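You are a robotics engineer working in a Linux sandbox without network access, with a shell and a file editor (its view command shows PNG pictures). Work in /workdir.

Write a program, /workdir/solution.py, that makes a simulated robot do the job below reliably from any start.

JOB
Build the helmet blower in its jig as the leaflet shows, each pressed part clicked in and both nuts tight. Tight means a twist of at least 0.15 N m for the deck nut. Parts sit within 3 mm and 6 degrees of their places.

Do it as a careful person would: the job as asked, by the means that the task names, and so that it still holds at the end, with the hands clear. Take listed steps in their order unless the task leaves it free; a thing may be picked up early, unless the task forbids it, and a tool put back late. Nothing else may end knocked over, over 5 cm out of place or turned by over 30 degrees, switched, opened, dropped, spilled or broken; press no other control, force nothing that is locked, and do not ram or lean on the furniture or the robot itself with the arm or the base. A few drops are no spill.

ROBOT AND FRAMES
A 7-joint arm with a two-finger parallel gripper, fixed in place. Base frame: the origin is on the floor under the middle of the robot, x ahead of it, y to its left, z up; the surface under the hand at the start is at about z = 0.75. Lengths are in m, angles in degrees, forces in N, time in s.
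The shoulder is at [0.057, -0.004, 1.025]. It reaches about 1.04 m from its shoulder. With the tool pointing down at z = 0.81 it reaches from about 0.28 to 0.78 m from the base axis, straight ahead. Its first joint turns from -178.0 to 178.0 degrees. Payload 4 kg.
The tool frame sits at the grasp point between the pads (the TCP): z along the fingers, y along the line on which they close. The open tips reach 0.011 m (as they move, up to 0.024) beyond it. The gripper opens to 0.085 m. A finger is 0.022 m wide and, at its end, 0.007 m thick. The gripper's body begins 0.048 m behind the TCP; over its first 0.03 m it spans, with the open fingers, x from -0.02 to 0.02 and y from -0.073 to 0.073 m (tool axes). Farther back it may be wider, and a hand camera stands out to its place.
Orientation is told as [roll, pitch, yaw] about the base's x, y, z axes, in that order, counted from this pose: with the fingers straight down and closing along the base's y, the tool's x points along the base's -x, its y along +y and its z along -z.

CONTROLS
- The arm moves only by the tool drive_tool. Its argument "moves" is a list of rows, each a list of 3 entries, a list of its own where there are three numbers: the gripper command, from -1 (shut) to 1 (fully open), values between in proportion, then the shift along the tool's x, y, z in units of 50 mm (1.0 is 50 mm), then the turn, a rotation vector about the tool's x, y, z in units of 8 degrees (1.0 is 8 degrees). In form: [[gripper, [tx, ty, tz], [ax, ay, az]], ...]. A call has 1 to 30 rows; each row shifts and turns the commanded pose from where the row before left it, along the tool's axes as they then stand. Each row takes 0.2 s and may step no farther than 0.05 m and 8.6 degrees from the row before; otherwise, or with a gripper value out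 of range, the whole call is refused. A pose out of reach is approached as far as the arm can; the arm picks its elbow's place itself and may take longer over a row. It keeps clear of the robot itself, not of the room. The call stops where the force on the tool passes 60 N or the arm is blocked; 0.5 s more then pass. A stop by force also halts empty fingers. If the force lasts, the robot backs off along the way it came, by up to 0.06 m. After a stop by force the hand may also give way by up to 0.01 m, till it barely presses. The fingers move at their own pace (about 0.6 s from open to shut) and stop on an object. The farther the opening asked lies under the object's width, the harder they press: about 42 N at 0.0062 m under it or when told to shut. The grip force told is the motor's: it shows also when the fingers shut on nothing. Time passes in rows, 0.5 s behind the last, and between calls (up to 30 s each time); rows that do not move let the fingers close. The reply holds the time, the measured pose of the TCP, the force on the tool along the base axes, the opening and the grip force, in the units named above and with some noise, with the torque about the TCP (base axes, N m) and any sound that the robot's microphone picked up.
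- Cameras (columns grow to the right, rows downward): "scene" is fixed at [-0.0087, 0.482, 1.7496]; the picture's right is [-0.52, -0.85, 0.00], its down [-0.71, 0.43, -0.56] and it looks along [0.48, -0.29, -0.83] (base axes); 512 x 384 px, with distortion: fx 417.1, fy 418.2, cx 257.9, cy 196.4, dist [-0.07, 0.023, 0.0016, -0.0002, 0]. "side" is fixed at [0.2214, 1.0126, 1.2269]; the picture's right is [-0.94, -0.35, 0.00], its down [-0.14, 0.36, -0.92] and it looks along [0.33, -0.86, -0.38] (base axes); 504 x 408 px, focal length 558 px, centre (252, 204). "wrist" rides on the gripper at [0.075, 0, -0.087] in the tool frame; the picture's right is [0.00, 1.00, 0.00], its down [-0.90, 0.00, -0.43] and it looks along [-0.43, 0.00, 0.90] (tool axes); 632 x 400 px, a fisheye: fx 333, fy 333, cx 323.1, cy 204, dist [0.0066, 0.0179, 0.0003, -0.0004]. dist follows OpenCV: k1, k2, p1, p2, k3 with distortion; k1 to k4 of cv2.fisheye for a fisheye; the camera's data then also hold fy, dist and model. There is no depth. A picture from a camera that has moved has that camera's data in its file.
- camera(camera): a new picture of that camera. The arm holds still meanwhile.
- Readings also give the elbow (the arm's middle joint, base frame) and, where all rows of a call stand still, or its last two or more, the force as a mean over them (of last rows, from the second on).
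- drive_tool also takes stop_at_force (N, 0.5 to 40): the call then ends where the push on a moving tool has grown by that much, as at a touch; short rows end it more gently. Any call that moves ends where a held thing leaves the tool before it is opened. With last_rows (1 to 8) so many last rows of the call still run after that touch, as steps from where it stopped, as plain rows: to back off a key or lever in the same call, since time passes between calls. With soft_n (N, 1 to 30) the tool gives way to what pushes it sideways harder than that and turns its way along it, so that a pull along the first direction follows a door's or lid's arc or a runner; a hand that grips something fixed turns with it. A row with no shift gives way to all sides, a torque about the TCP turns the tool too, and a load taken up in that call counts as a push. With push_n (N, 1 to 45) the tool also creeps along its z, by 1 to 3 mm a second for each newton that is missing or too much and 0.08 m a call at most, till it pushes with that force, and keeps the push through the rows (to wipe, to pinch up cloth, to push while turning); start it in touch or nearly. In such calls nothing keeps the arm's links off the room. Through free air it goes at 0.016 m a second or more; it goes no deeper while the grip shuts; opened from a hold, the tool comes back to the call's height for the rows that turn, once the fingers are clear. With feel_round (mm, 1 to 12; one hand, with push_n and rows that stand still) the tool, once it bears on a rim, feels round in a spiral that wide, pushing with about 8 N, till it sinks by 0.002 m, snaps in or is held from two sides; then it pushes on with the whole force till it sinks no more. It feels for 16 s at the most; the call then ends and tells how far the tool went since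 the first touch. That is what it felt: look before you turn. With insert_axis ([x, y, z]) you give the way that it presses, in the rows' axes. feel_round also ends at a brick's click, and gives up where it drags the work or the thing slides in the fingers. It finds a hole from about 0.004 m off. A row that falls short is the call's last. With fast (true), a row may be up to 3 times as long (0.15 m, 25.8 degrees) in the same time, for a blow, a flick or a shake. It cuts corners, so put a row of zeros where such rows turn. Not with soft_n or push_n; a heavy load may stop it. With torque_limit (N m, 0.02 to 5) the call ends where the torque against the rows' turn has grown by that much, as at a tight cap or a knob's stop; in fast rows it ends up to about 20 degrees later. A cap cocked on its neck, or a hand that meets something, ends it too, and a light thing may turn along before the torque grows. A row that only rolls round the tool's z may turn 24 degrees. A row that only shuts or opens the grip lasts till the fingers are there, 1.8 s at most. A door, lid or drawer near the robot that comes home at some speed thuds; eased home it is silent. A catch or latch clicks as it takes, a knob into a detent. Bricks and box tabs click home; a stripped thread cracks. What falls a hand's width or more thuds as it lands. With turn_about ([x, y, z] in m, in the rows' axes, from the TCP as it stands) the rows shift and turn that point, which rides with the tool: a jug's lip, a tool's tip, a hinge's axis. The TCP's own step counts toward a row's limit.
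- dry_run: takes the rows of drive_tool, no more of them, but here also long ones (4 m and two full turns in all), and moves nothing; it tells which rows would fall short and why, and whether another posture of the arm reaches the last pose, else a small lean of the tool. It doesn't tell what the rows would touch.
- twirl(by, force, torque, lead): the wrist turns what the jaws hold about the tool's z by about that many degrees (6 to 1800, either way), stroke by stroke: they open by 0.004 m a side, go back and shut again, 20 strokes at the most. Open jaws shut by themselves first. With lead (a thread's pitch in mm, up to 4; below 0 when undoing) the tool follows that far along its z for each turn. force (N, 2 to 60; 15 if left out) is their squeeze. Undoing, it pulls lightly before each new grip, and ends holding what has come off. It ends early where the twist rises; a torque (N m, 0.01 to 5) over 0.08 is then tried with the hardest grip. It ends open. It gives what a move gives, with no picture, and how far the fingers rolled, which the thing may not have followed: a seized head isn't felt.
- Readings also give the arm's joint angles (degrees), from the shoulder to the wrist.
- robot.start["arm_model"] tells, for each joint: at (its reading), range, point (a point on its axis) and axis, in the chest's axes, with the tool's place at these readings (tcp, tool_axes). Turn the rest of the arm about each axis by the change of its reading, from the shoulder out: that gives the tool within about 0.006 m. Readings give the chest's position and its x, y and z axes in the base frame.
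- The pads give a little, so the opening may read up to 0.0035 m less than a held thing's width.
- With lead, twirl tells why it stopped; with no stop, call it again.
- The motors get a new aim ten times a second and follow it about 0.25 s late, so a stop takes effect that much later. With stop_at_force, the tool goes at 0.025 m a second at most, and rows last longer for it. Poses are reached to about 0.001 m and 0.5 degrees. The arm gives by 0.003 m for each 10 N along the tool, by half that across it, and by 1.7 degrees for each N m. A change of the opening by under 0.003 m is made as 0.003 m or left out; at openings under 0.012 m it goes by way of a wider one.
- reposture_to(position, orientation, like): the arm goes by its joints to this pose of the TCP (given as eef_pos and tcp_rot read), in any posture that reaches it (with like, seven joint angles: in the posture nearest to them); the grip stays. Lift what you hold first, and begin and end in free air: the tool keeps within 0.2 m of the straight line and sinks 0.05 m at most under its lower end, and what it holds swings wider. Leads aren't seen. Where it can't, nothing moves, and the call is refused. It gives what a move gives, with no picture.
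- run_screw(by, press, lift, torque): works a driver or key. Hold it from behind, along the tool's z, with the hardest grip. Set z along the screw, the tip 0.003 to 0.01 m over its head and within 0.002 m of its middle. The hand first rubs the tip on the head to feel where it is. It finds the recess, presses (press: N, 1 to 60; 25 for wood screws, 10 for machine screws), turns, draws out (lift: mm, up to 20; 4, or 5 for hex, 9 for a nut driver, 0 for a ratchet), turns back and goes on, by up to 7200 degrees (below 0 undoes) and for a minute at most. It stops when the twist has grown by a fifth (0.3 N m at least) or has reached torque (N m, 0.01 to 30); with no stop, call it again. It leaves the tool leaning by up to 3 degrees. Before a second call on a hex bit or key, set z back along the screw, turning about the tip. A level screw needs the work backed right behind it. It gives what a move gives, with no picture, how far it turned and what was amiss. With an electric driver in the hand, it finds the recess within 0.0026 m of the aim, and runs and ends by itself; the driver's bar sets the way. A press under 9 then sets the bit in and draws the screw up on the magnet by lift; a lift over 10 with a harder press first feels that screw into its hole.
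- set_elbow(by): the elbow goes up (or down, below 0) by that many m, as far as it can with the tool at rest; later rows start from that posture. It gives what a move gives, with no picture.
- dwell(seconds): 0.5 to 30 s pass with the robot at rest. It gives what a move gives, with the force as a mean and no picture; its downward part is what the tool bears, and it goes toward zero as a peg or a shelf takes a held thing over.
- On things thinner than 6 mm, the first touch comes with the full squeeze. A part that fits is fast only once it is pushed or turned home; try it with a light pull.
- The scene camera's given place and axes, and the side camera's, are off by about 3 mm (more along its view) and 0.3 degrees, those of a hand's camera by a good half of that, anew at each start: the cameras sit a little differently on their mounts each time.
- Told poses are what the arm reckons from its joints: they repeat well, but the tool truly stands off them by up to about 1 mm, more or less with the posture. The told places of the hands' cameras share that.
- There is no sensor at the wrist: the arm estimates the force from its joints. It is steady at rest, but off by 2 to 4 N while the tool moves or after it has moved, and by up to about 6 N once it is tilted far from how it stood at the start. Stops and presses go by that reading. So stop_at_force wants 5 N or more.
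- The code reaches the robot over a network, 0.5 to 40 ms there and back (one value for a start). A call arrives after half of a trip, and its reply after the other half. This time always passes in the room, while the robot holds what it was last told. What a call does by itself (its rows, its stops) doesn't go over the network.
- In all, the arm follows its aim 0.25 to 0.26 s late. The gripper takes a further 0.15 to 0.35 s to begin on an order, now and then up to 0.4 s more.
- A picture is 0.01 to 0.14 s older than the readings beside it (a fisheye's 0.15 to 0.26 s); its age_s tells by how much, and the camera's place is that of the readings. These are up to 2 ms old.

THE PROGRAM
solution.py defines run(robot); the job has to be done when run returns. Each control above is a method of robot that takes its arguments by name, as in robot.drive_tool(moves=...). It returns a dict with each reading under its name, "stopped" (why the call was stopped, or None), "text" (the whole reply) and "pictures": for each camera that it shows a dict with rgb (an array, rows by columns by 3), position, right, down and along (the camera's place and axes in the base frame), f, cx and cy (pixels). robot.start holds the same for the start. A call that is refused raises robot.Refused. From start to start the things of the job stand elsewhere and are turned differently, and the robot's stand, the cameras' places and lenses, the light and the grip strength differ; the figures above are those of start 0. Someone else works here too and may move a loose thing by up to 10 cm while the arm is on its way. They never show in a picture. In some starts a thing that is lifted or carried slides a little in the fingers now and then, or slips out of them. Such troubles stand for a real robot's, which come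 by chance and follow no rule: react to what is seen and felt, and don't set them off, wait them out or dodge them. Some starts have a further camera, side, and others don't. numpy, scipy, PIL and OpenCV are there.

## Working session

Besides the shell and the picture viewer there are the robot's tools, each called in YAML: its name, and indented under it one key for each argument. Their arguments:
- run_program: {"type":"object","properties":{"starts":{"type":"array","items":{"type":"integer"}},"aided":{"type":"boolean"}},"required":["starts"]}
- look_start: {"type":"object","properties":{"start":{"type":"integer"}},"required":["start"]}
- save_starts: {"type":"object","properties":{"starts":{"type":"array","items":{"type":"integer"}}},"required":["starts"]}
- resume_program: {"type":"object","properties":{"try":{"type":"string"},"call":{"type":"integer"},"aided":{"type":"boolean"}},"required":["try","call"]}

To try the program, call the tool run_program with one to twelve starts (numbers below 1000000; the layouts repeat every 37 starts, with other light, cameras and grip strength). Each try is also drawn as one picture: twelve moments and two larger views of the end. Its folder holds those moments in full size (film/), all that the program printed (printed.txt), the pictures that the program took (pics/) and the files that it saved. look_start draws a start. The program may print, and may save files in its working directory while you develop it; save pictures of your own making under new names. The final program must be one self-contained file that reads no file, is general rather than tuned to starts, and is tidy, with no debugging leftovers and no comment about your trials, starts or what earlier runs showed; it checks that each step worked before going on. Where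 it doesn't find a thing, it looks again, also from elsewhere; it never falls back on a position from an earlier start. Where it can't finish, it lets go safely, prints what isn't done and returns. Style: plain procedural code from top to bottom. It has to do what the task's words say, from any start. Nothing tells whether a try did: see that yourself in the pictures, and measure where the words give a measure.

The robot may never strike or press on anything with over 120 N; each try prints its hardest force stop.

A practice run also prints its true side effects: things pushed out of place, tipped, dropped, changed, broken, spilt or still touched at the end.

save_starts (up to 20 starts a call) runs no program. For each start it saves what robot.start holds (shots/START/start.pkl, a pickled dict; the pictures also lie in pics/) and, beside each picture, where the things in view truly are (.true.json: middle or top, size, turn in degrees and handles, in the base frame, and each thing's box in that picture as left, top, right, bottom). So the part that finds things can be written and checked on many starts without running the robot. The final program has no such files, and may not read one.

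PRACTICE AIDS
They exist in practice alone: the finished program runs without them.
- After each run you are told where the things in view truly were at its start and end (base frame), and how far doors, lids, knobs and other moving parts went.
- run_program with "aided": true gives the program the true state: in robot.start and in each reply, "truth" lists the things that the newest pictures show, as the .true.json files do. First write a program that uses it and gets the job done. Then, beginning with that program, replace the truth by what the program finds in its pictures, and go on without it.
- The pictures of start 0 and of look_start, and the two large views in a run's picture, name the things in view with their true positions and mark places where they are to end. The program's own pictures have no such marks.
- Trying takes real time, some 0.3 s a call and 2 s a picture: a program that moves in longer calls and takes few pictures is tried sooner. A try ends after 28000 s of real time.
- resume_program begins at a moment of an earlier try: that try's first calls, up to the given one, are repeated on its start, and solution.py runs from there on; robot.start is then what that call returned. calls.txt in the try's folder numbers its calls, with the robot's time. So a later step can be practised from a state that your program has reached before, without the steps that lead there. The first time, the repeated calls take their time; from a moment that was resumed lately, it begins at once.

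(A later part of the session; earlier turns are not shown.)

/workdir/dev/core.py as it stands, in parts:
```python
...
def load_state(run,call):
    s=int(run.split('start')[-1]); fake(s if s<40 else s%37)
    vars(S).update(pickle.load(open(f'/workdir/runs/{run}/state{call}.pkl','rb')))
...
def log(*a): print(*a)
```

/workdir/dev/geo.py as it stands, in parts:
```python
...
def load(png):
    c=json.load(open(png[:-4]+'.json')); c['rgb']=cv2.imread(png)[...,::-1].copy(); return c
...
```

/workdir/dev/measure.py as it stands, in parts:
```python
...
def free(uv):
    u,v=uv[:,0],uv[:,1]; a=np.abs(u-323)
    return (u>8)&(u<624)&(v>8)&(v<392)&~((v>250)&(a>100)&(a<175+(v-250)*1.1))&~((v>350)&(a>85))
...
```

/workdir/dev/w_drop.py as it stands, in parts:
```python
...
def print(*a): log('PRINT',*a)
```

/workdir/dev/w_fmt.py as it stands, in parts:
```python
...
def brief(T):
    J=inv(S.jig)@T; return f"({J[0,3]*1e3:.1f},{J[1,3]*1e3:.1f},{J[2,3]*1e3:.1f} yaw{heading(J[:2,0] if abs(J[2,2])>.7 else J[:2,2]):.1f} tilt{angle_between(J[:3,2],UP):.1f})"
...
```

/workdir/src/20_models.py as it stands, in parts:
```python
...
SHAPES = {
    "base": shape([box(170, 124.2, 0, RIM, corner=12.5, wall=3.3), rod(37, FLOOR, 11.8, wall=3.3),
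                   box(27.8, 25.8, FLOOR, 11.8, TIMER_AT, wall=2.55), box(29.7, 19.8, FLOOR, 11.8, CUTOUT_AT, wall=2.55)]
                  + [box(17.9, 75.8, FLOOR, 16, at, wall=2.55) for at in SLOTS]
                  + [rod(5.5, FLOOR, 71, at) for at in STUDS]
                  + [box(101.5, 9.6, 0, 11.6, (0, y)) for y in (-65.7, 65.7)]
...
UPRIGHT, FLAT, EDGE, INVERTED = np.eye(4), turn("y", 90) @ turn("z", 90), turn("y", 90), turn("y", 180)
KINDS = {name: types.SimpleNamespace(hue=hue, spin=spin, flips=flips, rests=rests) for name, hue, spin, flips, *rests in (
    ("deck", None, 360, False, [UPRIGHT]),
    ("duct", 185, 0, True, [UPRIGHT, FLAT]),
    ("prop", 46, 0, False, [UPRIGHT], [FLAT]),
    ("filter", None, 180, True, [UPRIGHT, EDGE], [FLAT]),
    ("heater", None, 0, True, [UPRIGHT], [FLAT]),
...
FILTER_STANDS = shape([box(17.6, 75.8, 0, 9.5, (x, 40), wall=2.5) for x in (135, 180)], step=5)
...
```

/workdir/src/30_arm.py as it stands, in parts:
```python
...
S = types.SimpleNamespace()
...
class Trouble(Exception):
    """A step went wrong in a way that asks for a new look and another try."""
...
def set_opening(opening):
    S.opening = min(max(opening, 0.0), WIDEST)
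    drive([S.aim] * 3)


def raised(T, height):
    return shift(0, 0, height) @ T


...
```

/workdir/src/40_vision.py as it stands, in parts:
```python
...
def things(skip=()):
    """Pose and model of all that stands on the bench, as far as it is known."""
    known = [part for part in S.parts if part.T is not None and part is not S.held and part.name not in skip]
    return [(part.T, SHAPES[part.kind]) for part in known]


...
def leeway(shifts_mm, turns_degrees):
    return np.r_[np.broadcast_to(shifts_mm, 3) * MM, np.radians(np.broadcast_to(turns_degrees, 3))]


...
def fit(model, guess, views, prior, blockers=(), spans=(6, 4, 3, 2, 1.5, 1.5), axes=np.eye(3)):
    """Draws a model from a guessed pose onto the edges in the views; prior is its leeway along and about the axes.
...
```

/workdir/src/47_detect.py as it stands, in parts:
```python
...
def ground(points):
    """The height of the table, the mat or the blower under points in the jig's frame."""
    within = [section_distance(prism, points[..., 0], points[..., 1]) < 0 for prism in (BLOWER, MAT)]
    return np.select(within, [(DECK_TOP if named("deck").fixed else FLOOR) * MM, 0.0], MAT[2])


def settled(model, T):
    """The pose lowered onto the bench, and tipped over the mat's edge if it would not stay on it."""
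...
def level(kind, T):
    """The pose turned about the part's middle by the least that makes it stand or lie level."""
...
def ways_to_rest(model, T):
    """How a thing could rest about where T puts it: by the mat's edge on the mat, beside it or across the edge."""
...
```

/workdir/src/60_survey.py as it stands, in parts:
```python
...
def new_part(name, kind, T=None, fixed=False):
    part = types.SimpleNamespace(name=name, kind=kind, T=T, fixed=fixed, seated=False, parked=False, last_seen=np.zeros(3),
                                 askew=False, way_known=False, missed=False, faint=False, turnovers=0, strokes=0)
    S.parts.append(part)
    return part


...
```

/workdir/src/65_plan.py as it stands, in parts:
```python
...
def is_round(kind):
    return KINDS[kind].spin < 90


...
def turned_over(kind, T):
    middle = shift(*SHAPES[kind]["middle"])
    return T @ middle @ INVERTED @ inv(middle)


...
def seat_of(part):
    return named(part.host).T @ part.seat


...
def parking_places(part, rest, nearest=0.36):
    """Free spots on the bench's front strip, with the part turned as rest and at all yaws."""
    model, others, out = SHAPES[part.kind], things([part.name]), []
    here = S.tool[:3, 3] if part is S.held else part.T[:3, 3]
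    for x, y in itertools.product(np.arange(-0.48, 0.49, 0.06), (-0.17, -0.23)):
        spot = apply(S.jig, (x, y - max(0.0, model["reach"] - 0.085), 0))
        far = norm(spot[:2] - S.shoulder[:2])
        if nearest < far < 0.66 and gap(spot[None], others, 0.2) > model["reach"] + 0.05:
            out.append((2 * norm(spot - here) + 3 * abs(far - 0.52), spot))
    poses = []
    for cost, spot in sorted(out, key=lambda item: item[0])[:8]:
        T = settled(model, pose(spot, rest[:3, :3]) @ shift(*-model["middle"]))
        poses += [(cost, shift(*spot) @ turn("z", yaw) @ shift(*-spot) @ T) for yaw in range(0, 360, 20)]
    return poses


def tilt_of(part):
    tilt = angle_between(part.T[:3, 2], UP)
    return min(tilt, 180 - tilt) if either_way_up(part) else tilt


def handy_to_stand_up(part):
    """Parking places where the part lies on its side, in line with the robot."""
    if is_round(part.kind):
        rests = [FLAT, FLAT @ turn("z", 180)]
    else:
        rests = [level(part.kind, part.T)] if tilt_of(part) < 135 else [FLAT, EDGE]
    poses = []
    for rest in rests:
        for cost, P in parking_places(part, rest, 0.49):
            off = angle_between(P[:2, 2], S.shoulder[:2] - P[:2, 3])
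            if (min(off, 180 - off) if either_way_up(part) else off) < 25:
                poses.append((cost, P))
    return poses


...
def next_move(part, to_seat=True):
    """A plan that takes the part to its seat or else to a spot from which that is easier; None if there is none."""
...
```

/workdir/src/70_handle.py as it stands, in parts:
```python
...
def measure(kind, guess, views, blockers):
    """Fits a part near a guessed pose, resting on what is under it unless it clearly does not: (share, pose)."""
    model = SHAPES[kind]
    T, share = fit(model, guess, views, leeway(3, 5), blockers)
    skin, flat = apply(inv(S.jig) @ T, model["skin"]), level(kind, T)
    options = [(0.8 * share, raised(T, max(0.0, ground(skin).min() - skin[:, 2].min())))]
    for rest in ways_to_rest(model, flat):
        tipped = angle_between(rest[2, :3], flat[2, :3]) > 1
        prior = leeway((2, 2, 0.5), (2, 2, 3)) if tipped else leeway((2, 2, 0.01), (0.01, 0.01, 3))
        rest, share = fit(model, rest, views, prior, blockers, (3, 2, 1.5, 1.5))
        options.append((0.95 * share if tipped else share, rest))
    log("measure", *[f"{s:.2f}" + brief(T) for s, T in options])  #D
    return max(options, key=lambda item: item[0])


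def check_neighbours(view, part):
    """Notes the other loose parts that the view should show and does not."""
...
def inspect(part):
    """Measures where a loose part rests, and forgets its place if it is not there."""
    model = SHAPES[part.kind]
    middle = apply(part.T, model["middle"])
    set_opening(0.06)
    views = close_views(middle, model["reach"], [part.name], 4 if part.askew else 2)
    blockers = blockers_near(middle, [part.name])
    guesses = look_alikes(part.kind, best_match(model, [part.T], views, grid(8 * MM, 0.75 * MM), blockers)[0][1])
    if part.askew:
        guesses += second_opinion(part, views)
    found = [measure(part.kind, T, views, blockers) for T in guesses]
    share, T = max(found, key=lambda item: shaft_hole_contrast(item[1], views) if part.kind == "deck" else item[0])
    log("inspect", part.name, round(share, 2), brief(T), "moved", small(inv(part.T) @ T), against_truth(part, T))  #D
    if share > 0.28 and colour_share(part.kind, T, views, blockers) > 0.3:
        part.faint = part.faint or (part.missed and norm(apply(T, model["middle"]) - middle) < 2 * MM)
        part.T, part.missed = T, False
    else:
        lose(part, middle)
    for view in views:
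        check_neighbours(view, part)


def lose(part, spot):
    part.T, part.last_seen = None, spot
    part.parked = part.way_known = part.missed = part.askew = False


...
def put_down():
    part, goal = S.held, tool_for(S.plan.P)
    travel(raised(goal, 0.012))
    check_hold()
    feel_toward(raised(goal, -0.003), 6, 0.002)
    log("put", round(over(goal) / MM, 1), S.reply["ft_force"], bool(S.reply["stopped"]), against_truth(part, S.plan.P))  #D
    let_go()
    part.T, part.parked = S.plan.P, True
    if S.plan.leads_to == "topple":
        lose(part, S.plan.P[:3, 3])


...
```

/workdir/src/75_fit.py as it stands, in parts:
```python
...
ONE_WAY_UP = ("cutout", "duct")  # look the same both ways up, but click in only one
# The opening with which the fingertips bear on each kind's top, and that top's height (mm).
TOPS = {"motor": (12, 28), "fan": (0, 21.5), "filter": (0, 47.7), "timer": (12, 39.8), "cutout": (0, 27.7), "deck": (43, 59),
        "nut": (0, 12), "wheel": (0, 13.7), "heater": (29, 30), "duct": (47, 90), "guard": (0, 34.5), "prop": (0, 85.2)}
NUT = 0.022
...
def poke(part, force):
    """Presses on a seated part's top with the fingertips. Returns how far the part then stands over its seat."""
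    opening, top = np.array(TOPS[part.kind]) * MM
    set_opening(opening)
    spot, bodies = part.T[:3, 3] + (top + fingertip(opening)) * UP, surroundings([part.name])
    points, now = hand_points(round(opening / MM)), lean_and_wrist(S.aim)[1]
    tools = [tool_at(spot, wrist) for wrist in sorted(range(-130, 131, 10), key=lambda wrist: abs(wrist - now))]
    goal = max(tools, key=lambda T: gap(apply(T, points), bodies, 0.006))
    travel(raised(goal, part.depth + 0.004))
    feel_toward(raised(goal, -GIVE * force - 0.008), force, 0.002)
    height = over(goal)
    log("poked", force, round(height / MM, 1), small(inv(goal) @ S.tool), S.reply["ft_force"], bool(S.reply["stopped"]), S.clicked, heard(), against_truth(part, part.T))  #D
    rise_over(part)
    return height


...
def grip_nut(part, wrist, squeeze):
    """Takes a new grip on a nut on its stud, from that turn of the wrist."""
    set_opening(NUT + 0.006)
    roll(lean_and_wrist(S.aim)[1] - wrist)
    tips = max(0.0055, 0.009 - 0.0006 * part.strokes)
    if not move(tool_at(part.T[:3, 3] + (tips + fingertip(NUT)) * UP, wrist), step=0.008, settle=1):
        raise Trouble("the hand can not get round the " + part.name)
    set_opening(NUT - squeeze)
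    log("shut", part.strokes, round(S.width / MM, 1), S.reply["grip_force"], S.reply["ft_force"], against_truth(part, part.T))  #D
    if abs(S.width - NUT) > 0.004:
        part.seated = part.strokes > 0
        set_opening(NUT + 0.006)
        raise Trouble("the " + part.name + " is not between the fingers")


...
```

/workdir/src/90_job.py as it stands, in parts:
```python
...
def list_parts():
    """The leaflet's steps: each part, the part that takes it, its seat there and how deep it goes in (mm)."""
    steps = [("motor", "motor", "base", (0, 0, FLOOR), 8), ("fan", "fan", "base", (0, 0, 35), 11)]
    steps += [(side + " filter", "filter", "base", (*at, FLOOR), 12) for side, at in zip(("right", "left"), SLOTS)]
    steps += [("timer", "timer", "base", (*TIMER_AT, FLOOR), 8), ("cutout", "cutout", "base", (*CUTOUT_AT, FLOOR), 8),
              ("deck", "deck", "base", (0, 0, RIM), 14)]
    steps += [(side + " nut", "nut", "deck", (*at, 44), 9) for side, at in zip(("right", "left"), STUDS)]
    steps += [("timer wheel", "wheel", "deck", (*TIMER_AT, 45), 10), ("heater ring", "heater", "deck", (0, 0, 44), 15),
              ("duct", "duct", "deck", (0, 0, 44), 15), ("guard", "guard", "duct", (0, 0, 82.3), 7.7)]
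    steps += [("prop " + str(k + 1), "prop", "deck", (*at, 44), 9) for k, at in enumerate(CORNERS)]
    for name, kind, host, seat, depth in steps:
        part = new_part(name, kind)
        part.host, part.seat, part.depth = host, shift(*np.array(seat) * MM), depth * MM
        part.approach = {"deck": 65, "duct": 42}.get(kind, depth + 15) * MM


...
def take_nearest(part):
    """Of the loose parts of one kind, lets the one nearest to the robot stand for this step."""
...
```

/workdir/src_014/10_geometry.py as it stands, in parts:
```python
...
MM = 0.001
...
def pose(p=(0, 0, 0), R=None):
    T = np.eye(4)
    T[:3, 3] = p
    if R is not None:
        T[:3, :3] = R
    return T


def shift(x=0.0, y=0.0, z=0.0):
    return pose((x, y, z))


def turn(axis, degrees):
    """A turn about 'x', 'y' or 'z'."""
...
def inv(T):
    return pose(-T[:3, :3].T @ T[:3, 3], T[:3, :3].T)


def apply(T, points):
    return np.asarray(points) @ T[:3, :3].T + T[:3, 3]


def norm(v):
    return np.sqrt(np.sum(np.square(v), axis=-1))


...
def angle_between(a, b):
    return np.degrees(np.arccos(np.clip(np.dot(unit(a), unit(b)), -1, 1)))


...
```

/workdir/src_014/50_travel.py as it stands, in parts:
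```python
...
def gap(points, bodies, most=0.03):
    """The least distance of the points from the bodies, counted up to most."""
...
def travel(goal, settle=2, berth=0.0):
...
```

```bash
cd /workdir; cp -r src src_015; cat > dev/sub.py <<'EOF'
def sub(f,a,b):
    p='/workdir/src/'+f; s=open(p).read(); assert s.count(a)==1,(f,a,s.count(a)); open(p,'w').write(s.replace(a,b))
EOF
python3 - <<'EOF'
exec(open('/workdir/dev/sub.py').read())
sub('70_handle.py','''    T, share = fit(model, guess, views, leeway(3, 5), blockers)
    skin, flat = apply(inv(S.jig) @ T, model["skin"]), level(kind, T)
    options = [(0.8 * share, raised(T, max(0.0, ground(skin).min() - skin[:, 2].min())))]
    for rest in ways_to_rest(model, flat):
        tipped = angle_between(rest[2, :3], flat[2, :3]) > 1
        prior = leeway((2, 2, 0.5), (2, 2, 3)) if tipped else leeway((2, 2, 0.01), (0.01, 0.01, 3))
        rest, share = fit(model, rest, views, prior, blockers, (3, 2, 1.5, 1.5))
        options.append((0.95 * share if tipped else share, rest))
    log("measure", *[f"{s:.2f}" + brief(T) for s, T in options])  #D
''','''    free, free_share = fit(model, guess, views, leeway(3, 5), blockers)
    skin, flat = apply(inv(S.jig) @ free, model["skin"]), level(kind, free)
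    options = [(0.8 * free_share, raised(free, max(0.0, ground(skin).min() - skin[:, 2].min())))]
    for rest in ways_to_rest(model, flat):
        tipped = angle_between(rest[2, :3], flat[2, :3]) > 1
        prior = leeway((2, 2, 0.5), (2, 2, 3)) if tipped else leeway((2, 2, 0.01), (0.01, 0.01, 3))
        rest, share = fit(model, rest, views, prior, blockers, (3, 2, 1.5, 1.5))
        if abs(rest[2, 3] - free[2, 3]) < 3.5 * MM and angle_between(rest[2, :3], free[2, :3]) < 5:
            share = max(share, 0.8 * free_share + 0.15 * share)
        options.append((0.95 * share if tipped else share, rest))
    log("measure", *[f"{s:.2f}" + brief(T) for s, T in options])  #D
''')
sub('70_handle.py','''        part.T, part.missed = T, False
    else:
        lose(part, middle)
    for view in views:
        check_neighbours(view, part)
''','''        part.T, part.missed = T, False
        for view in views:
            check_neighbours(view, part)
    else:
        lose(part, middle)
''')
sub('70_handle.py','''    part.T, part.parked = S.plan.P, True
''','''    part.T, part.parked = S.plan.P, True
    part.spots.append(apply(part.T, SHAPES[part.kind]["middle"]))
''')
sub('60_survey.py','''askew=False, way_known=False, missed=False, faint=False, turnovers=0, strokes=0)''','''askew=False, way_known=False, missed=False, faint=False, turnovers=0, strokes=0, spots=[])''')
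sub('65_plan.py','''            out.append((2 * norm(spot - here) + 3 * abs(far - 0.52), spot))
''','''            used = sum(norm((spot - other)[:2]) < 0.04 for other in part.spots[1:])
            out.append((2 * norm(spot - here) + 3 * abs(far - 0.52) + 0.4 * used, spot))
''')
sub('65_plan.py','''    if is_round(part.kind):
        rests = [FLAT, FLAT @ turn("z", 180)]
    else:
        rests = [level(part.kind, part.T)] if tilt_of(part) < 135 else [FLAT, EDGE]
''','''    if is_round(part.kind) or tilt_of(part) >= 135:
        rests = [FLAT @ turn("z", spin) for spin in range(0, 360, 180 if is_round(part.kind) else 90)]
    else:
        rests = [level(part.kind, part.T)]
''')
sub('75_fit.py','''    travel(raised(goal, part.depth + 0.004))
''','''    travel(raised(goal, SHAPES[part.kind]["skin"][:, 2].max() - top + part.depth + 0.004))
''')
sub('75_fit.py','"timer": (12, 39.8)','"timer": (13, 39.8)')
sub('75_fit.py','''    if abs(S.width - NUT) > 0.004:
        part.seated = part.strokes > 0
        set_opening(NUT + 0.006)
        raise Trouble("the " + part.name + " is not between the fingers")
''','''    gone, in_the_way = S.width < NUT - 0.003, S.width > NUT + 0.003
    if gone or in_the_way:
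        set_opening(NUT + 0.006)
        if gone or part.strokes == 0:
            part.seated, part.askew, part.strokes = False, True, 0
        raise Trouble("the " + part.name + " is not between the fingers as it should be")
''')
sub('90_job.py','"deck", (*at, 44), 9) for side','"deck", (*at, 44), 8.3) for side')
EOF
cat > dev/t14.py <<'EOF'
# random planner chains: t14.py seed n
exec(open('/workdir/dev/core.py').read())
import os
rng=np.random.default_rng(int(sys.argv[1])); runs=sorted(r for r in os.listdir('/workdir/runs') if r.startswith('015'))
for it in range(int(sys.argv[2])):
    run=rng.choice(runs); names=[p for p in pickle.load(open(glob.glob(f'/workdir/runs/{run}/state*.pkl')[0],'rb'))['parts']]
    cs=sorted(int(f[5:-4]) for f in os.listdir(f'/workdir/runs/{run}') if f.startswith('state'))
    k=int(rng.choice([0,1,2,4,5,5,5,7,9,10,11,11,12,13])); load_state(run,cs[k]); S.grasps_tried=[]
    for p in S.parts: p.spots=[]
    part=S.parts[k]; m=SHAPES[part.kind]; take_nearest(part)
    if part.kind in ONE_WAY_UP and rng.random()<0.7:
        part.T=turned_over(part.kind,seat_of(part)@turn('z',rng.choice([0,180]))); part.way_known=True; what='flip'
    else:
        rests=[r for g in KINDS[part.kind].rests for r in g]; ri=rng.integers(len(rests)); rest=rests[ri]@turn('z',rng.choice([0,180]) if not is_round(part.kind) else rng.uniform(0,360)); what=f'rest{ri}'
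        while True:
            T=settled(m,S.jig@shift(rng.uniform(-.45,.45),rng.uniform(-.2,.08),0)@turn('z',rng.uniform(0,360))@rest@shift(*-m['middle']))
            if gap(apply(T,m['skin']),things([part.name])+[(S.jig,FILTER_STANDS)])>0.002 and ground(apply(inv(S.jig)@T,m['middle']))<=0: break
        part.T=T
    part.parked=False; out=[]; t=time.time(); start=brief(part.T); far=norm(part.T[:2,3]-S.shoulder[:2]); near=gap(apply(part.T,m['skin']),things([part.name]),0.05)
    for i in range(7):
        p=next_move(part)
        if p is None: out.append('NONE'); break
        out.append(f'{p.leads_to}{p.cost:.1f}')
        if p.leads_to=='seat': break
        part.T,part.parked=p.P,True; part.spots.append(apply(p.P,m['middle']))
        if p.leads_to=='topple': part.T=settled(m,pose(p.P[:3,3])); part.parked=False
    print('OK ' if out[-1].startswith('seat') and len(out)<=5 else 'BAD',run[9:],part.name,what,start,f'r{far:.2f} near{near*1e3:.0f}',*out,f'{time.time()-t:.0f}s',flush=True)
EOF
(timeout 500 python3 dev/t14.py 1 200 > tmp/o1.txt 2>&1 &  timeout 500 python3 dev/t14.py 2 200 > tmp/o2.txt 2>&1; wait); cat tmp/o1.txt tmp/o2.txt | cut -c1-3 | sort | uniq -c; cat tmp/o1.txt tmp/o2.txt | grep -v ^OK | cut -c1-200; grep -h flip tmp/o[12].txt | head -12
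```

```text
      3 BAD
    206 OK 
BAD 114 right nut rest1 (115.7,21.4,11.0 yaw-139.3 tilt90.0) r0.56 near7 NONE 43s
BAD 115 right filter rest1 (-49.1,-124.3,-0.1 yaw2.6 tilt90.0) r0.34 near17 NONE 31s
BAD 116 right nut rest1 (-406.9,25.5,11.0 yaw-117.6 tilt90.0) r0.63 near5 NONE 55s
OK  115 duct flip (0.0,0.0,152.0 yaw-0.0 tilt180.0) r0.47 near0 bench2.9 bench2.1 seat0.6 4s
OK  116 duct flip (-0.0,0.0,152.0 yaw180.0 tilt180.0) r0.54 near-0 bench2.7 bench2.1 seat0.6 3s
OK  114 duct flip (0.0,0.0,152.0 yaw-0.0 tilt180.0) r0.53 near-0 bench2.8 bench2.1 seat0.6 4s
OK  120 duct flip (-0.0,0.0,152.0 yaw-0.0 tilt180.0) r0.54 near0 bench2.8 bench2.2 seat0.6 4s
OK  112 duct flip (-0.0,0.0,152.0 yaw-180.0 tilt180.0) r0.53 near-0 bench2.8 bench2.1 seat0.6 4s
OK  112 cutout flip (-30.0,-44.0,31.7 yaw-180.0 tilt180.0) r0.49 near0 bench1.7 bench2.7 bench2.4 seat0.9 5s
OK  113 duct flip (-0.0,0.0,152.0 yaw180.0 tilt180.0) r0.58 near-0 bench2.6 bench2.0 seat0.6 3s
OK  121 duct flip (-0.0,0.0,152.0 yaw-0.0 tilt180.0) r0.59 near-0 bench2.5 bench2.1 seat0.6 3s
OK  123 duct flip (-0.0,0.0,152.0 yaw-180.0 tilt180.0) r0.58 near-0 bench2.6 bench2.0 seat0.6 3s
OK  116 cutout flip (-30.0,-44.0,31.7 yaw180.0 tilt180.0) r0.49 near0 bench1.6 bench2.9 bench2.3 seat0.9 4s
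OK  112 cutout flip (-30.0,-44.0,31.7 yaw-180.0 tilt180.0) r0.49 near0 bench1.7 bench2.7 bench2.4 seat0.9 4s
OK  115 cutout flip (-30.0,-44.0,31.7 yaw-0.0 tilt180.0) r0.42 near-0 bench1.8 bench2.7 bench2.3 seat0.9 5s
```

```bash
cd /workdir; ls; ls src dev; wc -l src/*; cat dev/build.py
```

```text
dev
pics
runs
shots
solution.py
src
src_011
src_012
src_014
src_015
start0
tmp
dev:
build.py
core.py
crop.py
data.py
geo.py
hand0.py
ins.py
jig0.py
lg.sh
lib0.py
lr.sh
m1.py
m2.py
m3.py
measure.py
mont.py
moved.py
ov.py
pics.py
slides.py
slips.py
sub.py
t1.py
t10.py
t11.py
t12.py
t13.py
t14.py
t2.py
t3.py
t4.py
t5.py
t6.py
t7.py
t8.py
t9.py
w_drop.py
w_explore.py
w_fmt.py
w_goon.py
w_log.py
x_press.py
x_survey.py

src:
10_geometry.py
20_models.py
30_arm.py
40_vision.py
45_search.py
47_detect.py
48_fallen.py
50_travel.py
60_survey.py
65_plan.py
70_handle.py
75_fit.py
90_job.py
  195 src/10_geometry.py
  132 src/20_models.py
  170 src/30_arm.py
  215 src/40_vision.py
   58 src/45_search.py
  244 src/47_detect.py
  119 src/48_fallen.py
   84 src/50_travel.py
   94 src/60_survey.py
  224 src/65_plan.py
  245 src/70_handle.py
  148 src/75_fit.py
  151 src/90_job.py
 2079 total
import glob,sys
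s=''.join(open(f).read() for f in sorted(glob.glob('/workdir/src/*.py')))
if sys.argv[1:]==['final']: s=''.join(l for l in s.splitlines(True) if not l.rstrip().endswith('#D'))
else:
    for f in sys.argv[1:]: s+='\n\n'+open('/workdir/dev/'+f).read()
open('/workdir/solution.py','w').write(s); compile(s,'solution.py','exec'); print(s.count('\n'),'lines')
```

```bash
cd /workdir; cat src/10_geometry.py src/20_models.py src/30_arm.py
```

```text
import functools
import itertools
import types

import cv2
import numpy as np
from scipy.spatial.transform import Rotation

MM = 0.001
UP = np.array([0.0, 0.0, 1.0])
BENCH_HEIGHT = 0.75


# ---------------------------------------------------------------- poses (4 x 4, base frame, m)

def pose(p=(0, 0, 0), R=None):
    T = np.eye(4)
    T[:3, 3] = p
    if R is not None:
        T[:3, :3] = R
    return T


def shift(x=0.0, y=0.0, z=0.0):
    return pose((x, y, z))


def turn(axis, degrees):
    """A turn about 'x', 'y' or 'z'."""
    T = np.eye(4)
    i, j = {"x": (1, 2), "y": (2, 0), "z": (0, 1)}[axis]
    T[i, i] = T[j, j] = np.cos(np.radians(degrees))
    T[j, i] = np.sin(np.radians(degrees))
    T[i, j] = -T[j, i]
    return T


def twist(v):
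    """The pose of a shift (m) and a rotation vector (radians)."""
    return pose(v[:3], Rotation.from_rotvec(v[3:]).as_matrix())


def untwist(T):
    return np.r_[T[:3, 3], Rotation.from_matrix(T[:3, :3]).as_rotvec()]


def inv(T):
    return pose(-T[:3, :3].T @ T[:3, 3], T[:3, :3].T)


def apply(T, points):
    return np.asarray(points) @ T[:3, :3].T + T[:3, 3]


def norm(v):
    return np.sqrt(np.sum(np.square(v), axis=-1))


def unit(v):
    return v / (norm(v)[..., None] + 1e-12)


def wrap(degrees):
    return (degrees + 180.0) % 360.0 - 180.0


def heading(v):
    return np.degrees(np.arctan2(v[1], v[0]))


def angle_between(a, b):
    return np.degrees(np.arccos(np.clip(np.dot(unit(a), unit(b)), -1, 1)))


# ---------------------------------------------------------------- shapes

def box(dx, dy, z0, z1, at=(0, 0), corner=0.0, wall=0.0):
    """An upright prism with rounded corners, hollow if it has a wall. Sizes are given in mm."""
    return np.array([at[0], at[1], z0, z1, dx / 2, dy / 2, corner, wall]) * MM


def rod(diameter, z0, z1, at=(0, 0), wall=0.0):
    return box(diameter, diameter, z0, z1, at, diameter / 2, wall)


def outline(prism, inset, step):
    """Points round a prism's section, and the outward normals there."""
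    x, y, _, _, hx, hy, corner, _ = prism
    r = max(corner - inset, 0.0)
    a, b = hx - inset - r, hy - inset - r
    points, normals = [], []
    for quarter, (sx, sy) in enumerate(((1, 1), (-1, 1), (-1, -1), (1, -1))):
        n = int(np.ceil(r * np.pi / 2 / step)) + 1 if r > 1e-6 else 0
        angles = (quarter + (np.arange(n) + 0.5) / max(n, 1)) * np.pi / 2
        arc = np.c_[np.cos(angles), np.sin(angles)]
        points.append([x + sx * a, y + sy * b] + r * arc)
        normals.append(arc)
        side = np.array([(0, 1), (-1, 0), (0, -1), (1, 0)][quarter], float)
        half, out = (a, b + r) if quarter % 2 == 0 else (b, a + r)
        n = int(round(2 * half / step))
        along = ((np.arange(n) + 0.5) / max(n, 1) * 2 - 1) * half
        points.append([x, y] + side * out + along[:, None] * [-side[1], side[0]])
        normals.append(np.tile(side, (n, 1)))
    return np.vstack(points), np.vstack(normals)


def section_distance(prism, x, y):
    """Signed distance in the plane from a prism's outer outline."""
    qx = np.abs(x - prism[0]) - prism[4] + prism[6]
    qy = np.abs(y - prism[1]) - prism[5] + prism[6]
    return np.hypot(np.maximum(qx, 0), np.maximum(qy, 0)) + np.minimum(np.maximum(qx, qy), 0) - prism[6]


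def distance(solids, points):
    """Signed distance of points from a set of prisms, in the prisms' frame."""
    best = np.full(points.shape[:-1], np.inf)
    for prism in solids:
        d = section_distance(prism, points[..., 0], points[..., 1])
        if prism[7]:
            d = np.abs(d + prism[7] / 2) - prism[7] / 2
        h = np.maximum(prism[2] - points[..., 2], points[..., 2] - prism[3])
        best = np.minimum(best, np.hypot(np.maximum(d, 0), np.maximum(h, 0)) + np.minimum(np.maximum(d, h), 0))
    return best


def hidden(solids, points, eye, margin=-0.15 * MM):
    """Which points the prisms hide from the eye; all in the prisms' frame."""
    out = np.zeros(len(points), bool)
    if not len(solids) or not len(points):
        return out
    way = eye - points
    way[np.abs(way) < 1e-9] = 1e-9
    s = np.asarray(solids)
    low = np.c_[s[:, 0] - s[:, 4], s[:, 1] - s[:, 5], s[:, 2]] - margin
    high = np.c_[s[:, 0] + s[:, 4], s[:, 1] + s[:, 5], s[:, 3]] + margin
    ta, tb = (low[:, None] - points) / way, (high[:, None] - points) / way
    t0 = np.maximum(np.minimum(ta, tb).max(2), 0)
    t1 = np.minimum(np.maximum(ta, tb).min(2), 1)
    k, i = np.nonzero(t0 < t1)
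    t = t0[k, i] + np.linspace(0, 1, 7)[:, None] * (t1[k, i] - t0[k, i])
    d = section_distance(s[k].T, points[i, 0] + t * way[i, 0], points[i, 1] + t * way[i, 1])
    out[i[(d.min(0) < margin) & ((s[k, 7] == 0) | (d.max(0) > -s[k, 7] - margin))]] = True
    return out


def line_samples(a, b, step):
    n = max(1, int(round(norm(b - a) / step)))
    points = a + ((np.arange(n) + 0.5) / n)[:, None] * (b - a)
    return points, np.tile(unit(b - a), (n, 1))


def shape(drawn, holes=(), lines=(), plain=(), bulk=(), step=2.0):
    """A thing's model. drawn: prisms whose edges show; holes: rims on a face; lines: further edges (mm);
    plain: prisms that hide things but show no edges; bulk: prisms that only the hand has to keep clear of."""
    step *= MM
    edges = [line_samples(np.array(a) * MM, np.array(b) * MM, step) for a, b in lines]
    rims = [(p, 0.0, p[2:4]) for p in drawn] + [(p, p[7], p[2:4]) for p in drawn if p[7]]
    for prism, inset, heights in rims + [(p, 0.0, p[3:4]) for p in holes]:
        xy, n = outline(prism, inset, step)
        for z in heights:
            edges.append((np.c_[xy, np.full(len(xy), z)], np.c_[-n[:, 1], n[:, 0], np.zeros(len(xy))]))
        if prism[6] <= inset and len(heights) == 2:
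            for sx, sy in itertools.product((-1, 1), repeat=2):
                c = prism[:2] + [sx * (prism[4] - inset), sy * (prism[5] - inset)]
                edges.append(line_samples(np.r_[c, prism[2]], np.r_[c, prism[3]], step))
    room = list(drawn) + list(plain) + list(bulk)
    skin = []
    for prism in room:
        xy = outline(prism, 0.0, max(4 * MM, prism[4] / 8))[0]
        for z in np.linspace(prism[2], prism[3], 2 + int((prism[3] - prism[2]) / 0.012)):
            skin.append(np.c_[xy, np.full(len(xy), z)])
    skin = np.vstack(skin)
    middle = (skin.min(0) + skin.max(0)) / 2
    weight = np.average([[0, 0, p[2:4].mean()] for p in room], 0, [p[4] * p[5] * (p[3] - p[2]) for p in room])
    return dict(points=np.vstack([e[0] for e in edges]), tangents=np.vstack([e[1] for e in edges]),
                rounded=[p for p in drawn if p[6] > 0], solids=list(drawn) + list(plain), room=room,
                step=step, skin=skin, middle=middle, weight=weight, reach=norm(skin - middle).max())


def visible_edges(model, eye):
    """The points and tangents of the edges and outlines that an eye sees, in the model's frame."""
    edges = [(model["points"], model["tangents"])]
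    for x, y, z0, z1, hx, hy, r, _ in model["rounded"]:
        for sx, sy in itertools.product((-1, 1), repeat=2):
            cx, cy = x + sx * (hx - r), y + sy * (hy - r)
            far = np.hypot(eye[0] - cx, eye[1] - cy)
            if far > r * 1.05:
                for side in (-1, 1):
                    a = np.arctan2(eye[1] - cy, eye[0] - cx) + side * np.arccos(r / far)
                    if np.cos(a) * sx > 0 and np.sin(a) * sy > 0:
                        c = [cx + r * np.cos(a), cy + r * np.sin(a)]
                        edges.append(line_samples(np.array(c + [z0]), np.array(c + [z1]), model["step"]))
    points, tangents = np.vstack([e[0] for e in edges]), np.vstack([e[1] for e in edges])
    keep = ~hidden(model["solids"], points, eye) & (np.abs((unit(eye - points) * tangents).sum(1)) < 0.97)
    return points[keep], tangents[keep]


# ---------------------------------------------------------------- the parts (mm, z up from the foot)

def strokes(corners, copies=1):
    """The lines through these corners, repeated round the z axis."""
    lines = []
    for k in range(copies):
        c = apply(turn("z", 360 / copies * k), corners)
        lines += list(zip(c, c[1:]))
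    return lines


FAN_BLADES = strokes([(9, 3.1, 1.4), (27.1, 3.1, 1.4), (27.1, -3.1, 9.9), (9, -3.1, 9.9)], 7)
GUARD_RIBS = [line for y in (-1.7, 1.7) for line in strokes(
    [(25.6 * np.cos(a), y, 18.8 + 16.2 * np.sin(a)) for a in np.radians([10, 30, 45, 60, 75])], 8)]
FILTER_PANELS = strokes([(6.2, -30, 6), (6.2, 30, 6), (6.2, 30, 42), (6.2, -30, 42), (6.2, -30, 6)], 2)

CORNERS = [(70, 47), (-70, 47), (70, -47), (-70, -47)]
STUDS = [(52, 0), (-52, 0)]
SLOTS = [(71, 0), (-71, 0)]
TIMER_AT, CUTOUT_AT = (30, -44), (-30, -44)
FLOOR, RIM, DECK_TOP = 4.0, 18.0, 62.0

SHAPES = {
    "base": shape([box(170, 124.2, 0, RIM, corner=12.5, wall=3.3), rod(37, FLOOR, 11.8, wall=3.3),
                   box(27.8, 25.8, FLOOR, 11.8, TIMER_AT, wall=2.55), box(29.7, 19.8, FLOOR, 11.8, CUTOUT_AT, wall=2.55)]
                  + [box(17.9, 75.8, FLOOR, 16, at, wall=2.55) for at in SLOTS]
                  + [rod(5.5, FLOOR, 71, at) for at in STUDS]
                  + [box(101.5, 9.6, 0, 11.6, (0, y)) for y in (-65.7, 65.7)]
                  + [box(9.6, 31.8, 0, 11.6, (x, 0)) for x in (-90.7, 90.7)],
                  plain=[box(169, 123, 0, FLOOR, corner=12.5)], step=3.5),
    "motor": shape([rod(29.2, 0, 28), rod(5, 28, 41.5)], step=1.5),
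    "fan": shape([rod(18, 0, 20.3)], lines=FAN_BLADES, plain=[rod(16, 20, 21.5)], bulk=[rod(54.5, 0.5, 10.5)], step=1.5),
    "filter": shape([box(11.8, 69.5, 0, 47.7)], lines=FILTER_PANELS),
    "timer": shape([box(21.4, 19.6, 0, 39.8), rod(5.8, 39.8, 68.8)], step=1.5),
    "cutout": shape([box(23.4, 13.6, 0, 27.7)], step=1.5),
    "deck": shape([box(170.3, 124.2, 0, 44, corner=12.6), rod(50, 44, 59, wall=4.1)]
                  + [rod(6.6, 44, 53, at) for at in CORNERS],
                  holes=[rod(6.2, 0, 44, at) for at in STUDS] + [rod(6.6, 0, 44, TIMER_AT), rod(31, 0, 44)], step=3.0),
    "nut": shape([rod(22, 0, 12)], holes=[rod(5.2, 0, 12), rod(5.2, 0, 0)], step=1.2),
    "wheel": shape([rod(22.9, 0, 10.2)], holes=[rod(19.9, 0, 13.7)], plain=[rod(19.5, 10, 13.6)], step=1.2),
    "heater": shape([rod(41.5, 0, 30, wall=6.2)], step=1.5),
    "duct": shape([rod(57, 0, 90, wall=3.25)]),
    "guard": shape([rod(56.6, 7.7, 18.8, wall=7), rod(49.4, 0, 7.7, wall=3.4)], lines=GUARD_RIBS,
                   plain=[rod(43.4, 2, 17, wall=0.9)], bulk=[rod(48, 18, 27), rod(36, 27, 33), rod(20, 33, 36.5)], step=1.5),
    "prop": shape([rod(13.1, 0, 71), rod(17.6, 75.5, 80.4)], holes=[rod(10, 0, 85.2)],
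                  plain=[rod(13, 71, 82), rod(9.5, 82, 85)], step=1.5),
}

# Each kind's hue (degrees; None for greys), the turn about its axis after which it looks the same (0: any),
# whether it is the same upside down, and the ways it may rest: the usual ones, then those after a fall.
UPRIGHT, FLAT, EDGE, INVERTED = np.eye(4), turn("y", 90) @ turn("z", 90), turn("y", 90), turn("y", 180)
KINDS = {name: types.SimpleNamespace(hue=hue, spin=spin, flips=flips, rests=rests) for name, hue, spin, flips, *rests in (
    ("deck", None, 360, False, [UPRIGHT]),
    ("duct", 185, 0, True, [UPRIGHT, FLAT]),
    ("prop", 46, 0, False, [UPRIGHT], [FLAT]),
    ("filter", None, 180, True, [UPRIGHT, EDGE], [FLAT]),
    ("heater", None, 0, True, [UPRIGHT], [FLAT]),
    ("guard", None, 45, False, [UPRIGHT]),
    ("fan", None, 360 / 7, False, [UPRIGHT], [INVERTED]),
    ("timer", 221, 180, False, [UPRIGHT, FLAT, EDGE]),
    ("cutout", 1, 180, True, [UPRIGHT, FLAT, EDGE]),
    ("wheel", 24, 0, False, [UPRIGHT], [FLAT, INVERTED]),
    ("motor", None, 0, False, [UPRIGHT, FLAT]),
    ("nut", None, 0, True, [UPRIGHT], [FLAT]))}

# The bench round the jig, in the jig's frame: x along the mat, y away from the robot, z up from the mat.
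MAT, BLOWER = box(882, 165, -6, 0), box(162, 116, 0, DECK_TOP, corner=9)
FILTER_STANDS = shape([box(17.6, 75.8, 0, 9.5, (x, 40), wall=2.5) for x in (135, 180)], step=5)
BENCH = [(np.eye(4), shape([MAT], plain=[box(1250, 460, -40, -6, (0, -95)), box(1250, 500, -40, -12, (0, 385))], step=5)),
         (np.eye(4), FILTER_STANDS),
         (shift(-0.408, 0.102, -0.006) @ turn("x", -30), shape([box(430, 10, 0, 310, (0, 5))], step=20)),
         (np.eye(4), shape([rod(76, -10, 52, (205, 158)), box(50, 60, -10, 22, (265, 150)),
                            box(100, 180, -10, 4, (330, 185)), box(230, 180, -10, 12, (530, 200)),
                            rod(290, -10, 290, (215, 385)), box(150, 200, -10, 140, (-75, 390)),
                            box(260, 260, -10, 200, (540, 410))], step=20))]


# ---------------------------------------------------------------- the hand (tool frame)

WIDEST = 0.085
CAMERA_AT = np.array([0.075, 0.0, -0.087])


def fingertip(opening):
    """How far the tips stand out beyond the TCP at this opening."""
    return np.sqrt(0.0575 ** 2 - (opening / 2 - 0.0057) ** 2) - 0.033


def link(a, b, width, thickness):
    d = b - a
    return (shift(0, *a * MM) @ turn("x", -np.degrees(np.arctan2(*d))),
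            [box(width, thickness, -0.3 * thickness, norm(d) + 0.3 * thickness)])


def fingers(opening):
    """The two finger linkages as (pose, prisms)."""
    half, tip = opening / MM / 2, fingertip(opening) / MM
    root, pivot = np.array([13.2, -77.5]), np.array([half + 7.5, tip - 44.5])
    swing = np.arctan2(37, 44) - np.arctan2(*(pivot - root))
    outer = pivot + [18, -6.5]
    crank = np.array([30.6, -83.5]) + 31.7 * np.array([np.cos(swing - 0.12), np.sin(swing - 0.12)])
    out = [(np.eye(4), [box(22, 7, tip - 37.5, tip, (0, s * (half + 3.5))) for s in (1, -1)]
            + [box(15, 7, tip - 42, tip - 10, (0, s * (half + 10))) for s in (1, -1)])]
    for m in (np.array([1, 1]), np.array([-1, 1])):
        out += [link(m * pivot, m * outer, 27, 12), link(m * root, m * pivot, 39, 12), link(m * outer, m * crank, 27, 11)]
    return out


HAND_BODY = [(np.eye(4), [box(28, 40, -100, -49), box(32, 80, -100, -62), rod(76, -140, -100),
                          box(24, 30, -122, -83, (-41, 0)), box(50, 96, -166, -141, (55, 0)), rod(92, -320, -140)]),
             (pose(CAMERA_AT) @ turn("y", -25.5), [box(28, 28, -27, 1)])]


def surface(bodies, step):
    """Points on the sides and lower ends of the hand's prisms."""
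    out = []
    for T, prisms in bodies:
        for p in prisms:
            xy = np.vstack([outline(p, 0.0, step)[0], p[:2] + (p[4:6] - 0.3 * p[6]) * [(1, 1), (1, -1), (-1, 1), (-1, -1)]])
            out += [apply(T, np.c_[xy, np.full(len(xy), z)]) for z in np.linspace(p[2], p[3], 2 + int((p[3] - p[2]) / step))]
            for inset in np.arange(step, min(p[4:6]), step):
                xy = outline(p, inset, step)[0]
                out.append(apply(T, np.c_[xy, np.full(len(xy), p[3])]))
    return np.vstack(out)


@functools.lru_cache(maxsize=None)
def hand_points(opening_mm):
    linkage = fingers(opening_mm * MM)
    return np.vstack([surface(linkage[:1], 3 * MM), surface(linkage[1:], 6 * MM), surface(HAND_BODY, 10 * MM)])


# ---------------------------------------------------------------- the arm

# What the program knows: the last reading, the commanded pose and opening, the jig, the parts, what is held.
S = types.SimpleNamespace()
DOWN = pose(R=np.diag([-1.0, 1.0, -1.0]))
GIVE = 0.55 * MM  # how far the tool stays behind its aim for each newton that it pushes with


class Trouble(Exception):
    """A step went wrong in a way that asks for a new look and another try."""


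class Stuck(Exception):
    """The job can not go on."""


def take_reading(reply):
    S.reply = reply
    S.tool = pose(reply["eef_pos"], Rotation.from_euler("xyz", reply["tcp_rot"], degrees=True).as_matrix()) @ DOWN
    S.width = reply["gripper_width"]
    S.clicked = S.clicked or any(line.startswith("heard") and ("snap" in line or "click" in line)
                                 for line in reply["text"].splitlines())
    return reply


def begin(robot):
    S.robot, S.clicked = robot, False
    take_reading(robot.start)
    S.aim, S.opening = S.tool, WIDEST
    arm = robot.start["arm_model"]
    point = np.array(arm["point"])
    S.shoulder = np.r_[point[0, :2], point[1, 2]] + robot.start["chest position"]
    S.upper_arm, S.forearm = norm(point[3] - point[1]), norm(point[5] - point[3])
    S.hand_length = norm(arm["tcp"] - point[5])
    S.mount = np.eye(4)
    S.jig, S.held, S.hold = None, None, None
    S.parts, S.mistaken, S.grasps_tried = [], [], []


def azimuth(p):
    return heading(p[:2] - S.shoulder[:2])


def lean_and_wrist(T):
    """A tool pose as its lean from straight down (a rotation vector) and the wrist's turn in degrees,
    which is 0 with the camera on the side away from the robot."""
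    axis = np.cross(-UP, T[:3, 2])
    lean = unit(axis) * np.arctan2(norm(axis), -T[2, 2])
    level = Rotation.from_rotvec(-lean).apply(T[:3, 0])
    return lean, wrap(heading(level) - azimuth(T[:3, 3]))


def tool_at(p, wrist=0.0, lean=(0.0, 0.0, 0.0)):
    p = np.asarray(p, float)
    return twist(np.r_[p, lean]) @ turn("z", azimuth(p) + wrist + 180) @ DOWN


def strain(T):
    """0 for an easy pose of the arm, growing toward its limits, infinite beyond them."""
    to_wrist = T[:3, 3] - S.hand_length * T[:3, 2] - S.shoulder
    d, flat = norm(to_wrist), norm(to_wrist[:2])
    longest = S.upper_arm + S.forearm - 0.012
    if not 0.29 < d < longest or flat < 0.22:
        return np.inf
    droop = np.arccos((S.forearm ** 2 + d * d - S.upper_arm ** 2) / (2 * S.forearm * d))
    slope = np.arctan2(to_wrist[2], flat) - droop
    bend = angle_between(np.r_[to_wrist[:2] / flat * np.cos(slope), np.sin(slope)], T[:3, 2])
    lean, wrist = lean_and_wrist(T)
    widest = 165 - 0.8 * np.degrees(norm(lean))
    if bend > 110 or abs(wrist) > widest:
        return np.inf
    return (wrist / widest) ** 4 + max(0.0, d - longest + 0.02) / 0.02 + max(0.0, bend - 95) / 15


def between(a, b, step, spin):
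    """Poses from a to b: a straight line, with the wrist turning the way that its joint allows."""
    (lean_a, wrist_a), (lean_b, wrist_b) = lean_and_wrist(a), lean_and_wrist(b)
    if abs(wrist_a - wrist_b) > 340:
        wrist_b = wrist_a + wrap(wrist_b - wrist_a)
    yaw_a = azimuth(a[:3, 3]) + wrist_a
    yaw = wrap(azimuth(b[:3, 3]) - azimuth(a[:3, 3])) + wrist_b - wrist_a
    whole = np.degrees(norm(lean_b - lean_a)) + abs(yaw)
    n = max(1, int(np.ceil(max(norm(b[:3, 3] - a[:3, 3]) / step, whole / spin))))
    return [twist(np.r_[a[:3, 3] + f * (b[:3, 3] - a[:3, 3]), lean_a + f * (lean_b - lean_a)])
            @ turn("z", yaw_a + f * yaw + 180) @ DOWN for f in np.arange(1, n + 1) / n]


def row(step=np.eye(4)):
    v = untwist(step)
    return [float(np.clip(2 * S.opening / WIDEST - 1, -1, 1)), (v[:3] / 0.05).tolist(), (np.degrees(v[3:]) / 8).tolist()]


def drive(path, **options):
    """One call through these poses. Returns whether it ran to its end."""
    reply = take_reading(S.robot.drive_tool(moves=[row(inv(a) @ b) for a, b in zip([S.aim] + path, path)], **options))
    whole = not reply["stopped"] and "out of reach" not in reply["text"]
    if not whole:
        S.aim = S.tool
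    elif "push_n" in options:
        S.aim = raised(S.tool, -GIVE * options["push_n"])
    else:
        S.aim = path[-1]
    return whole


def path_through(goals, step):
    path = [S.aim]
    for goal in goals:
        path += between(path[-1], goal, step, 8.0)
    return path[1:]


def on_aim():
    miss = untwist(inv(S.aim) @ S.tool)
    return norm(miss[:3]) < 0.0015 and norm(miss[3:]) < np.radians(0.9)


def move(*goals, step=0.045, settle=0):
    """Drives through the goals in turn, in free air. Returns whether the tool got there."""
    for _ in range(3):
        path = path_through(goals, step) + [goals[-1]] * settle
        if not all(drive(path[i:i + 30]) for i in range(0, len(path), 30)):
            return False
        if not on_aim():
            drive([S.aim] * 2)
        if on_aim():
            S.aim = S.aim @ twist(0.25 * untwist(inv(S.aim) @ S.tool))
            return True
        log("miss", small(inv(S.aim) @ S.tool), S.reply["ft_force"])  #D
        S.aim, goals = S.tool, goals[-1:]
        if norm(S.reply["ft_force"]) > 9:
            break
    return False


def feel_toward(goal, force, step=0.0015):
    """Goes slowly toward the goal till something pushes back with that force. Returns whether something did."""
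    path, way = path_through([goal], step) + [goal], unit(goal[:3, 3] - S.aim[:3, 3])
    met = not all(drive(path[i:i + 30], stop_at_force=force) for i in range(0, len(path), 30))
    if "row's line" in S.reply["text"]:
        S.aim = shift(*way * (way @ (S.tool - goal)[:3, 3])) @ goal
    return met


def push_down(force):
    """Aims under where the tool stands, so that the arm's own give makes about that push."""
    goal = raised(S.aim, over(S.aim) - GIVE * force)
    drive(path_through([goal], 0.003) + [goal] * 2)


def roll(degrees):
    """Turns the tool about its own axis."""
    n = max(1, int(np.ceil(abs(degrees) / 23.9)))
    return drive([S.aim @ turn("z", degrees * k / n) for k in range(1, n + 1)])


def set_opening(opening):
    S.opening = min(max(opening, 0.0), WIDEST)
    drive([S.aim] * 3)


def raised(T, height):
    return shift(0, 0, height) @ T


def over(T):
    """How much higher than that pose the tool stands."""
    return S.tool[2, 3] - T[2, 3]
```

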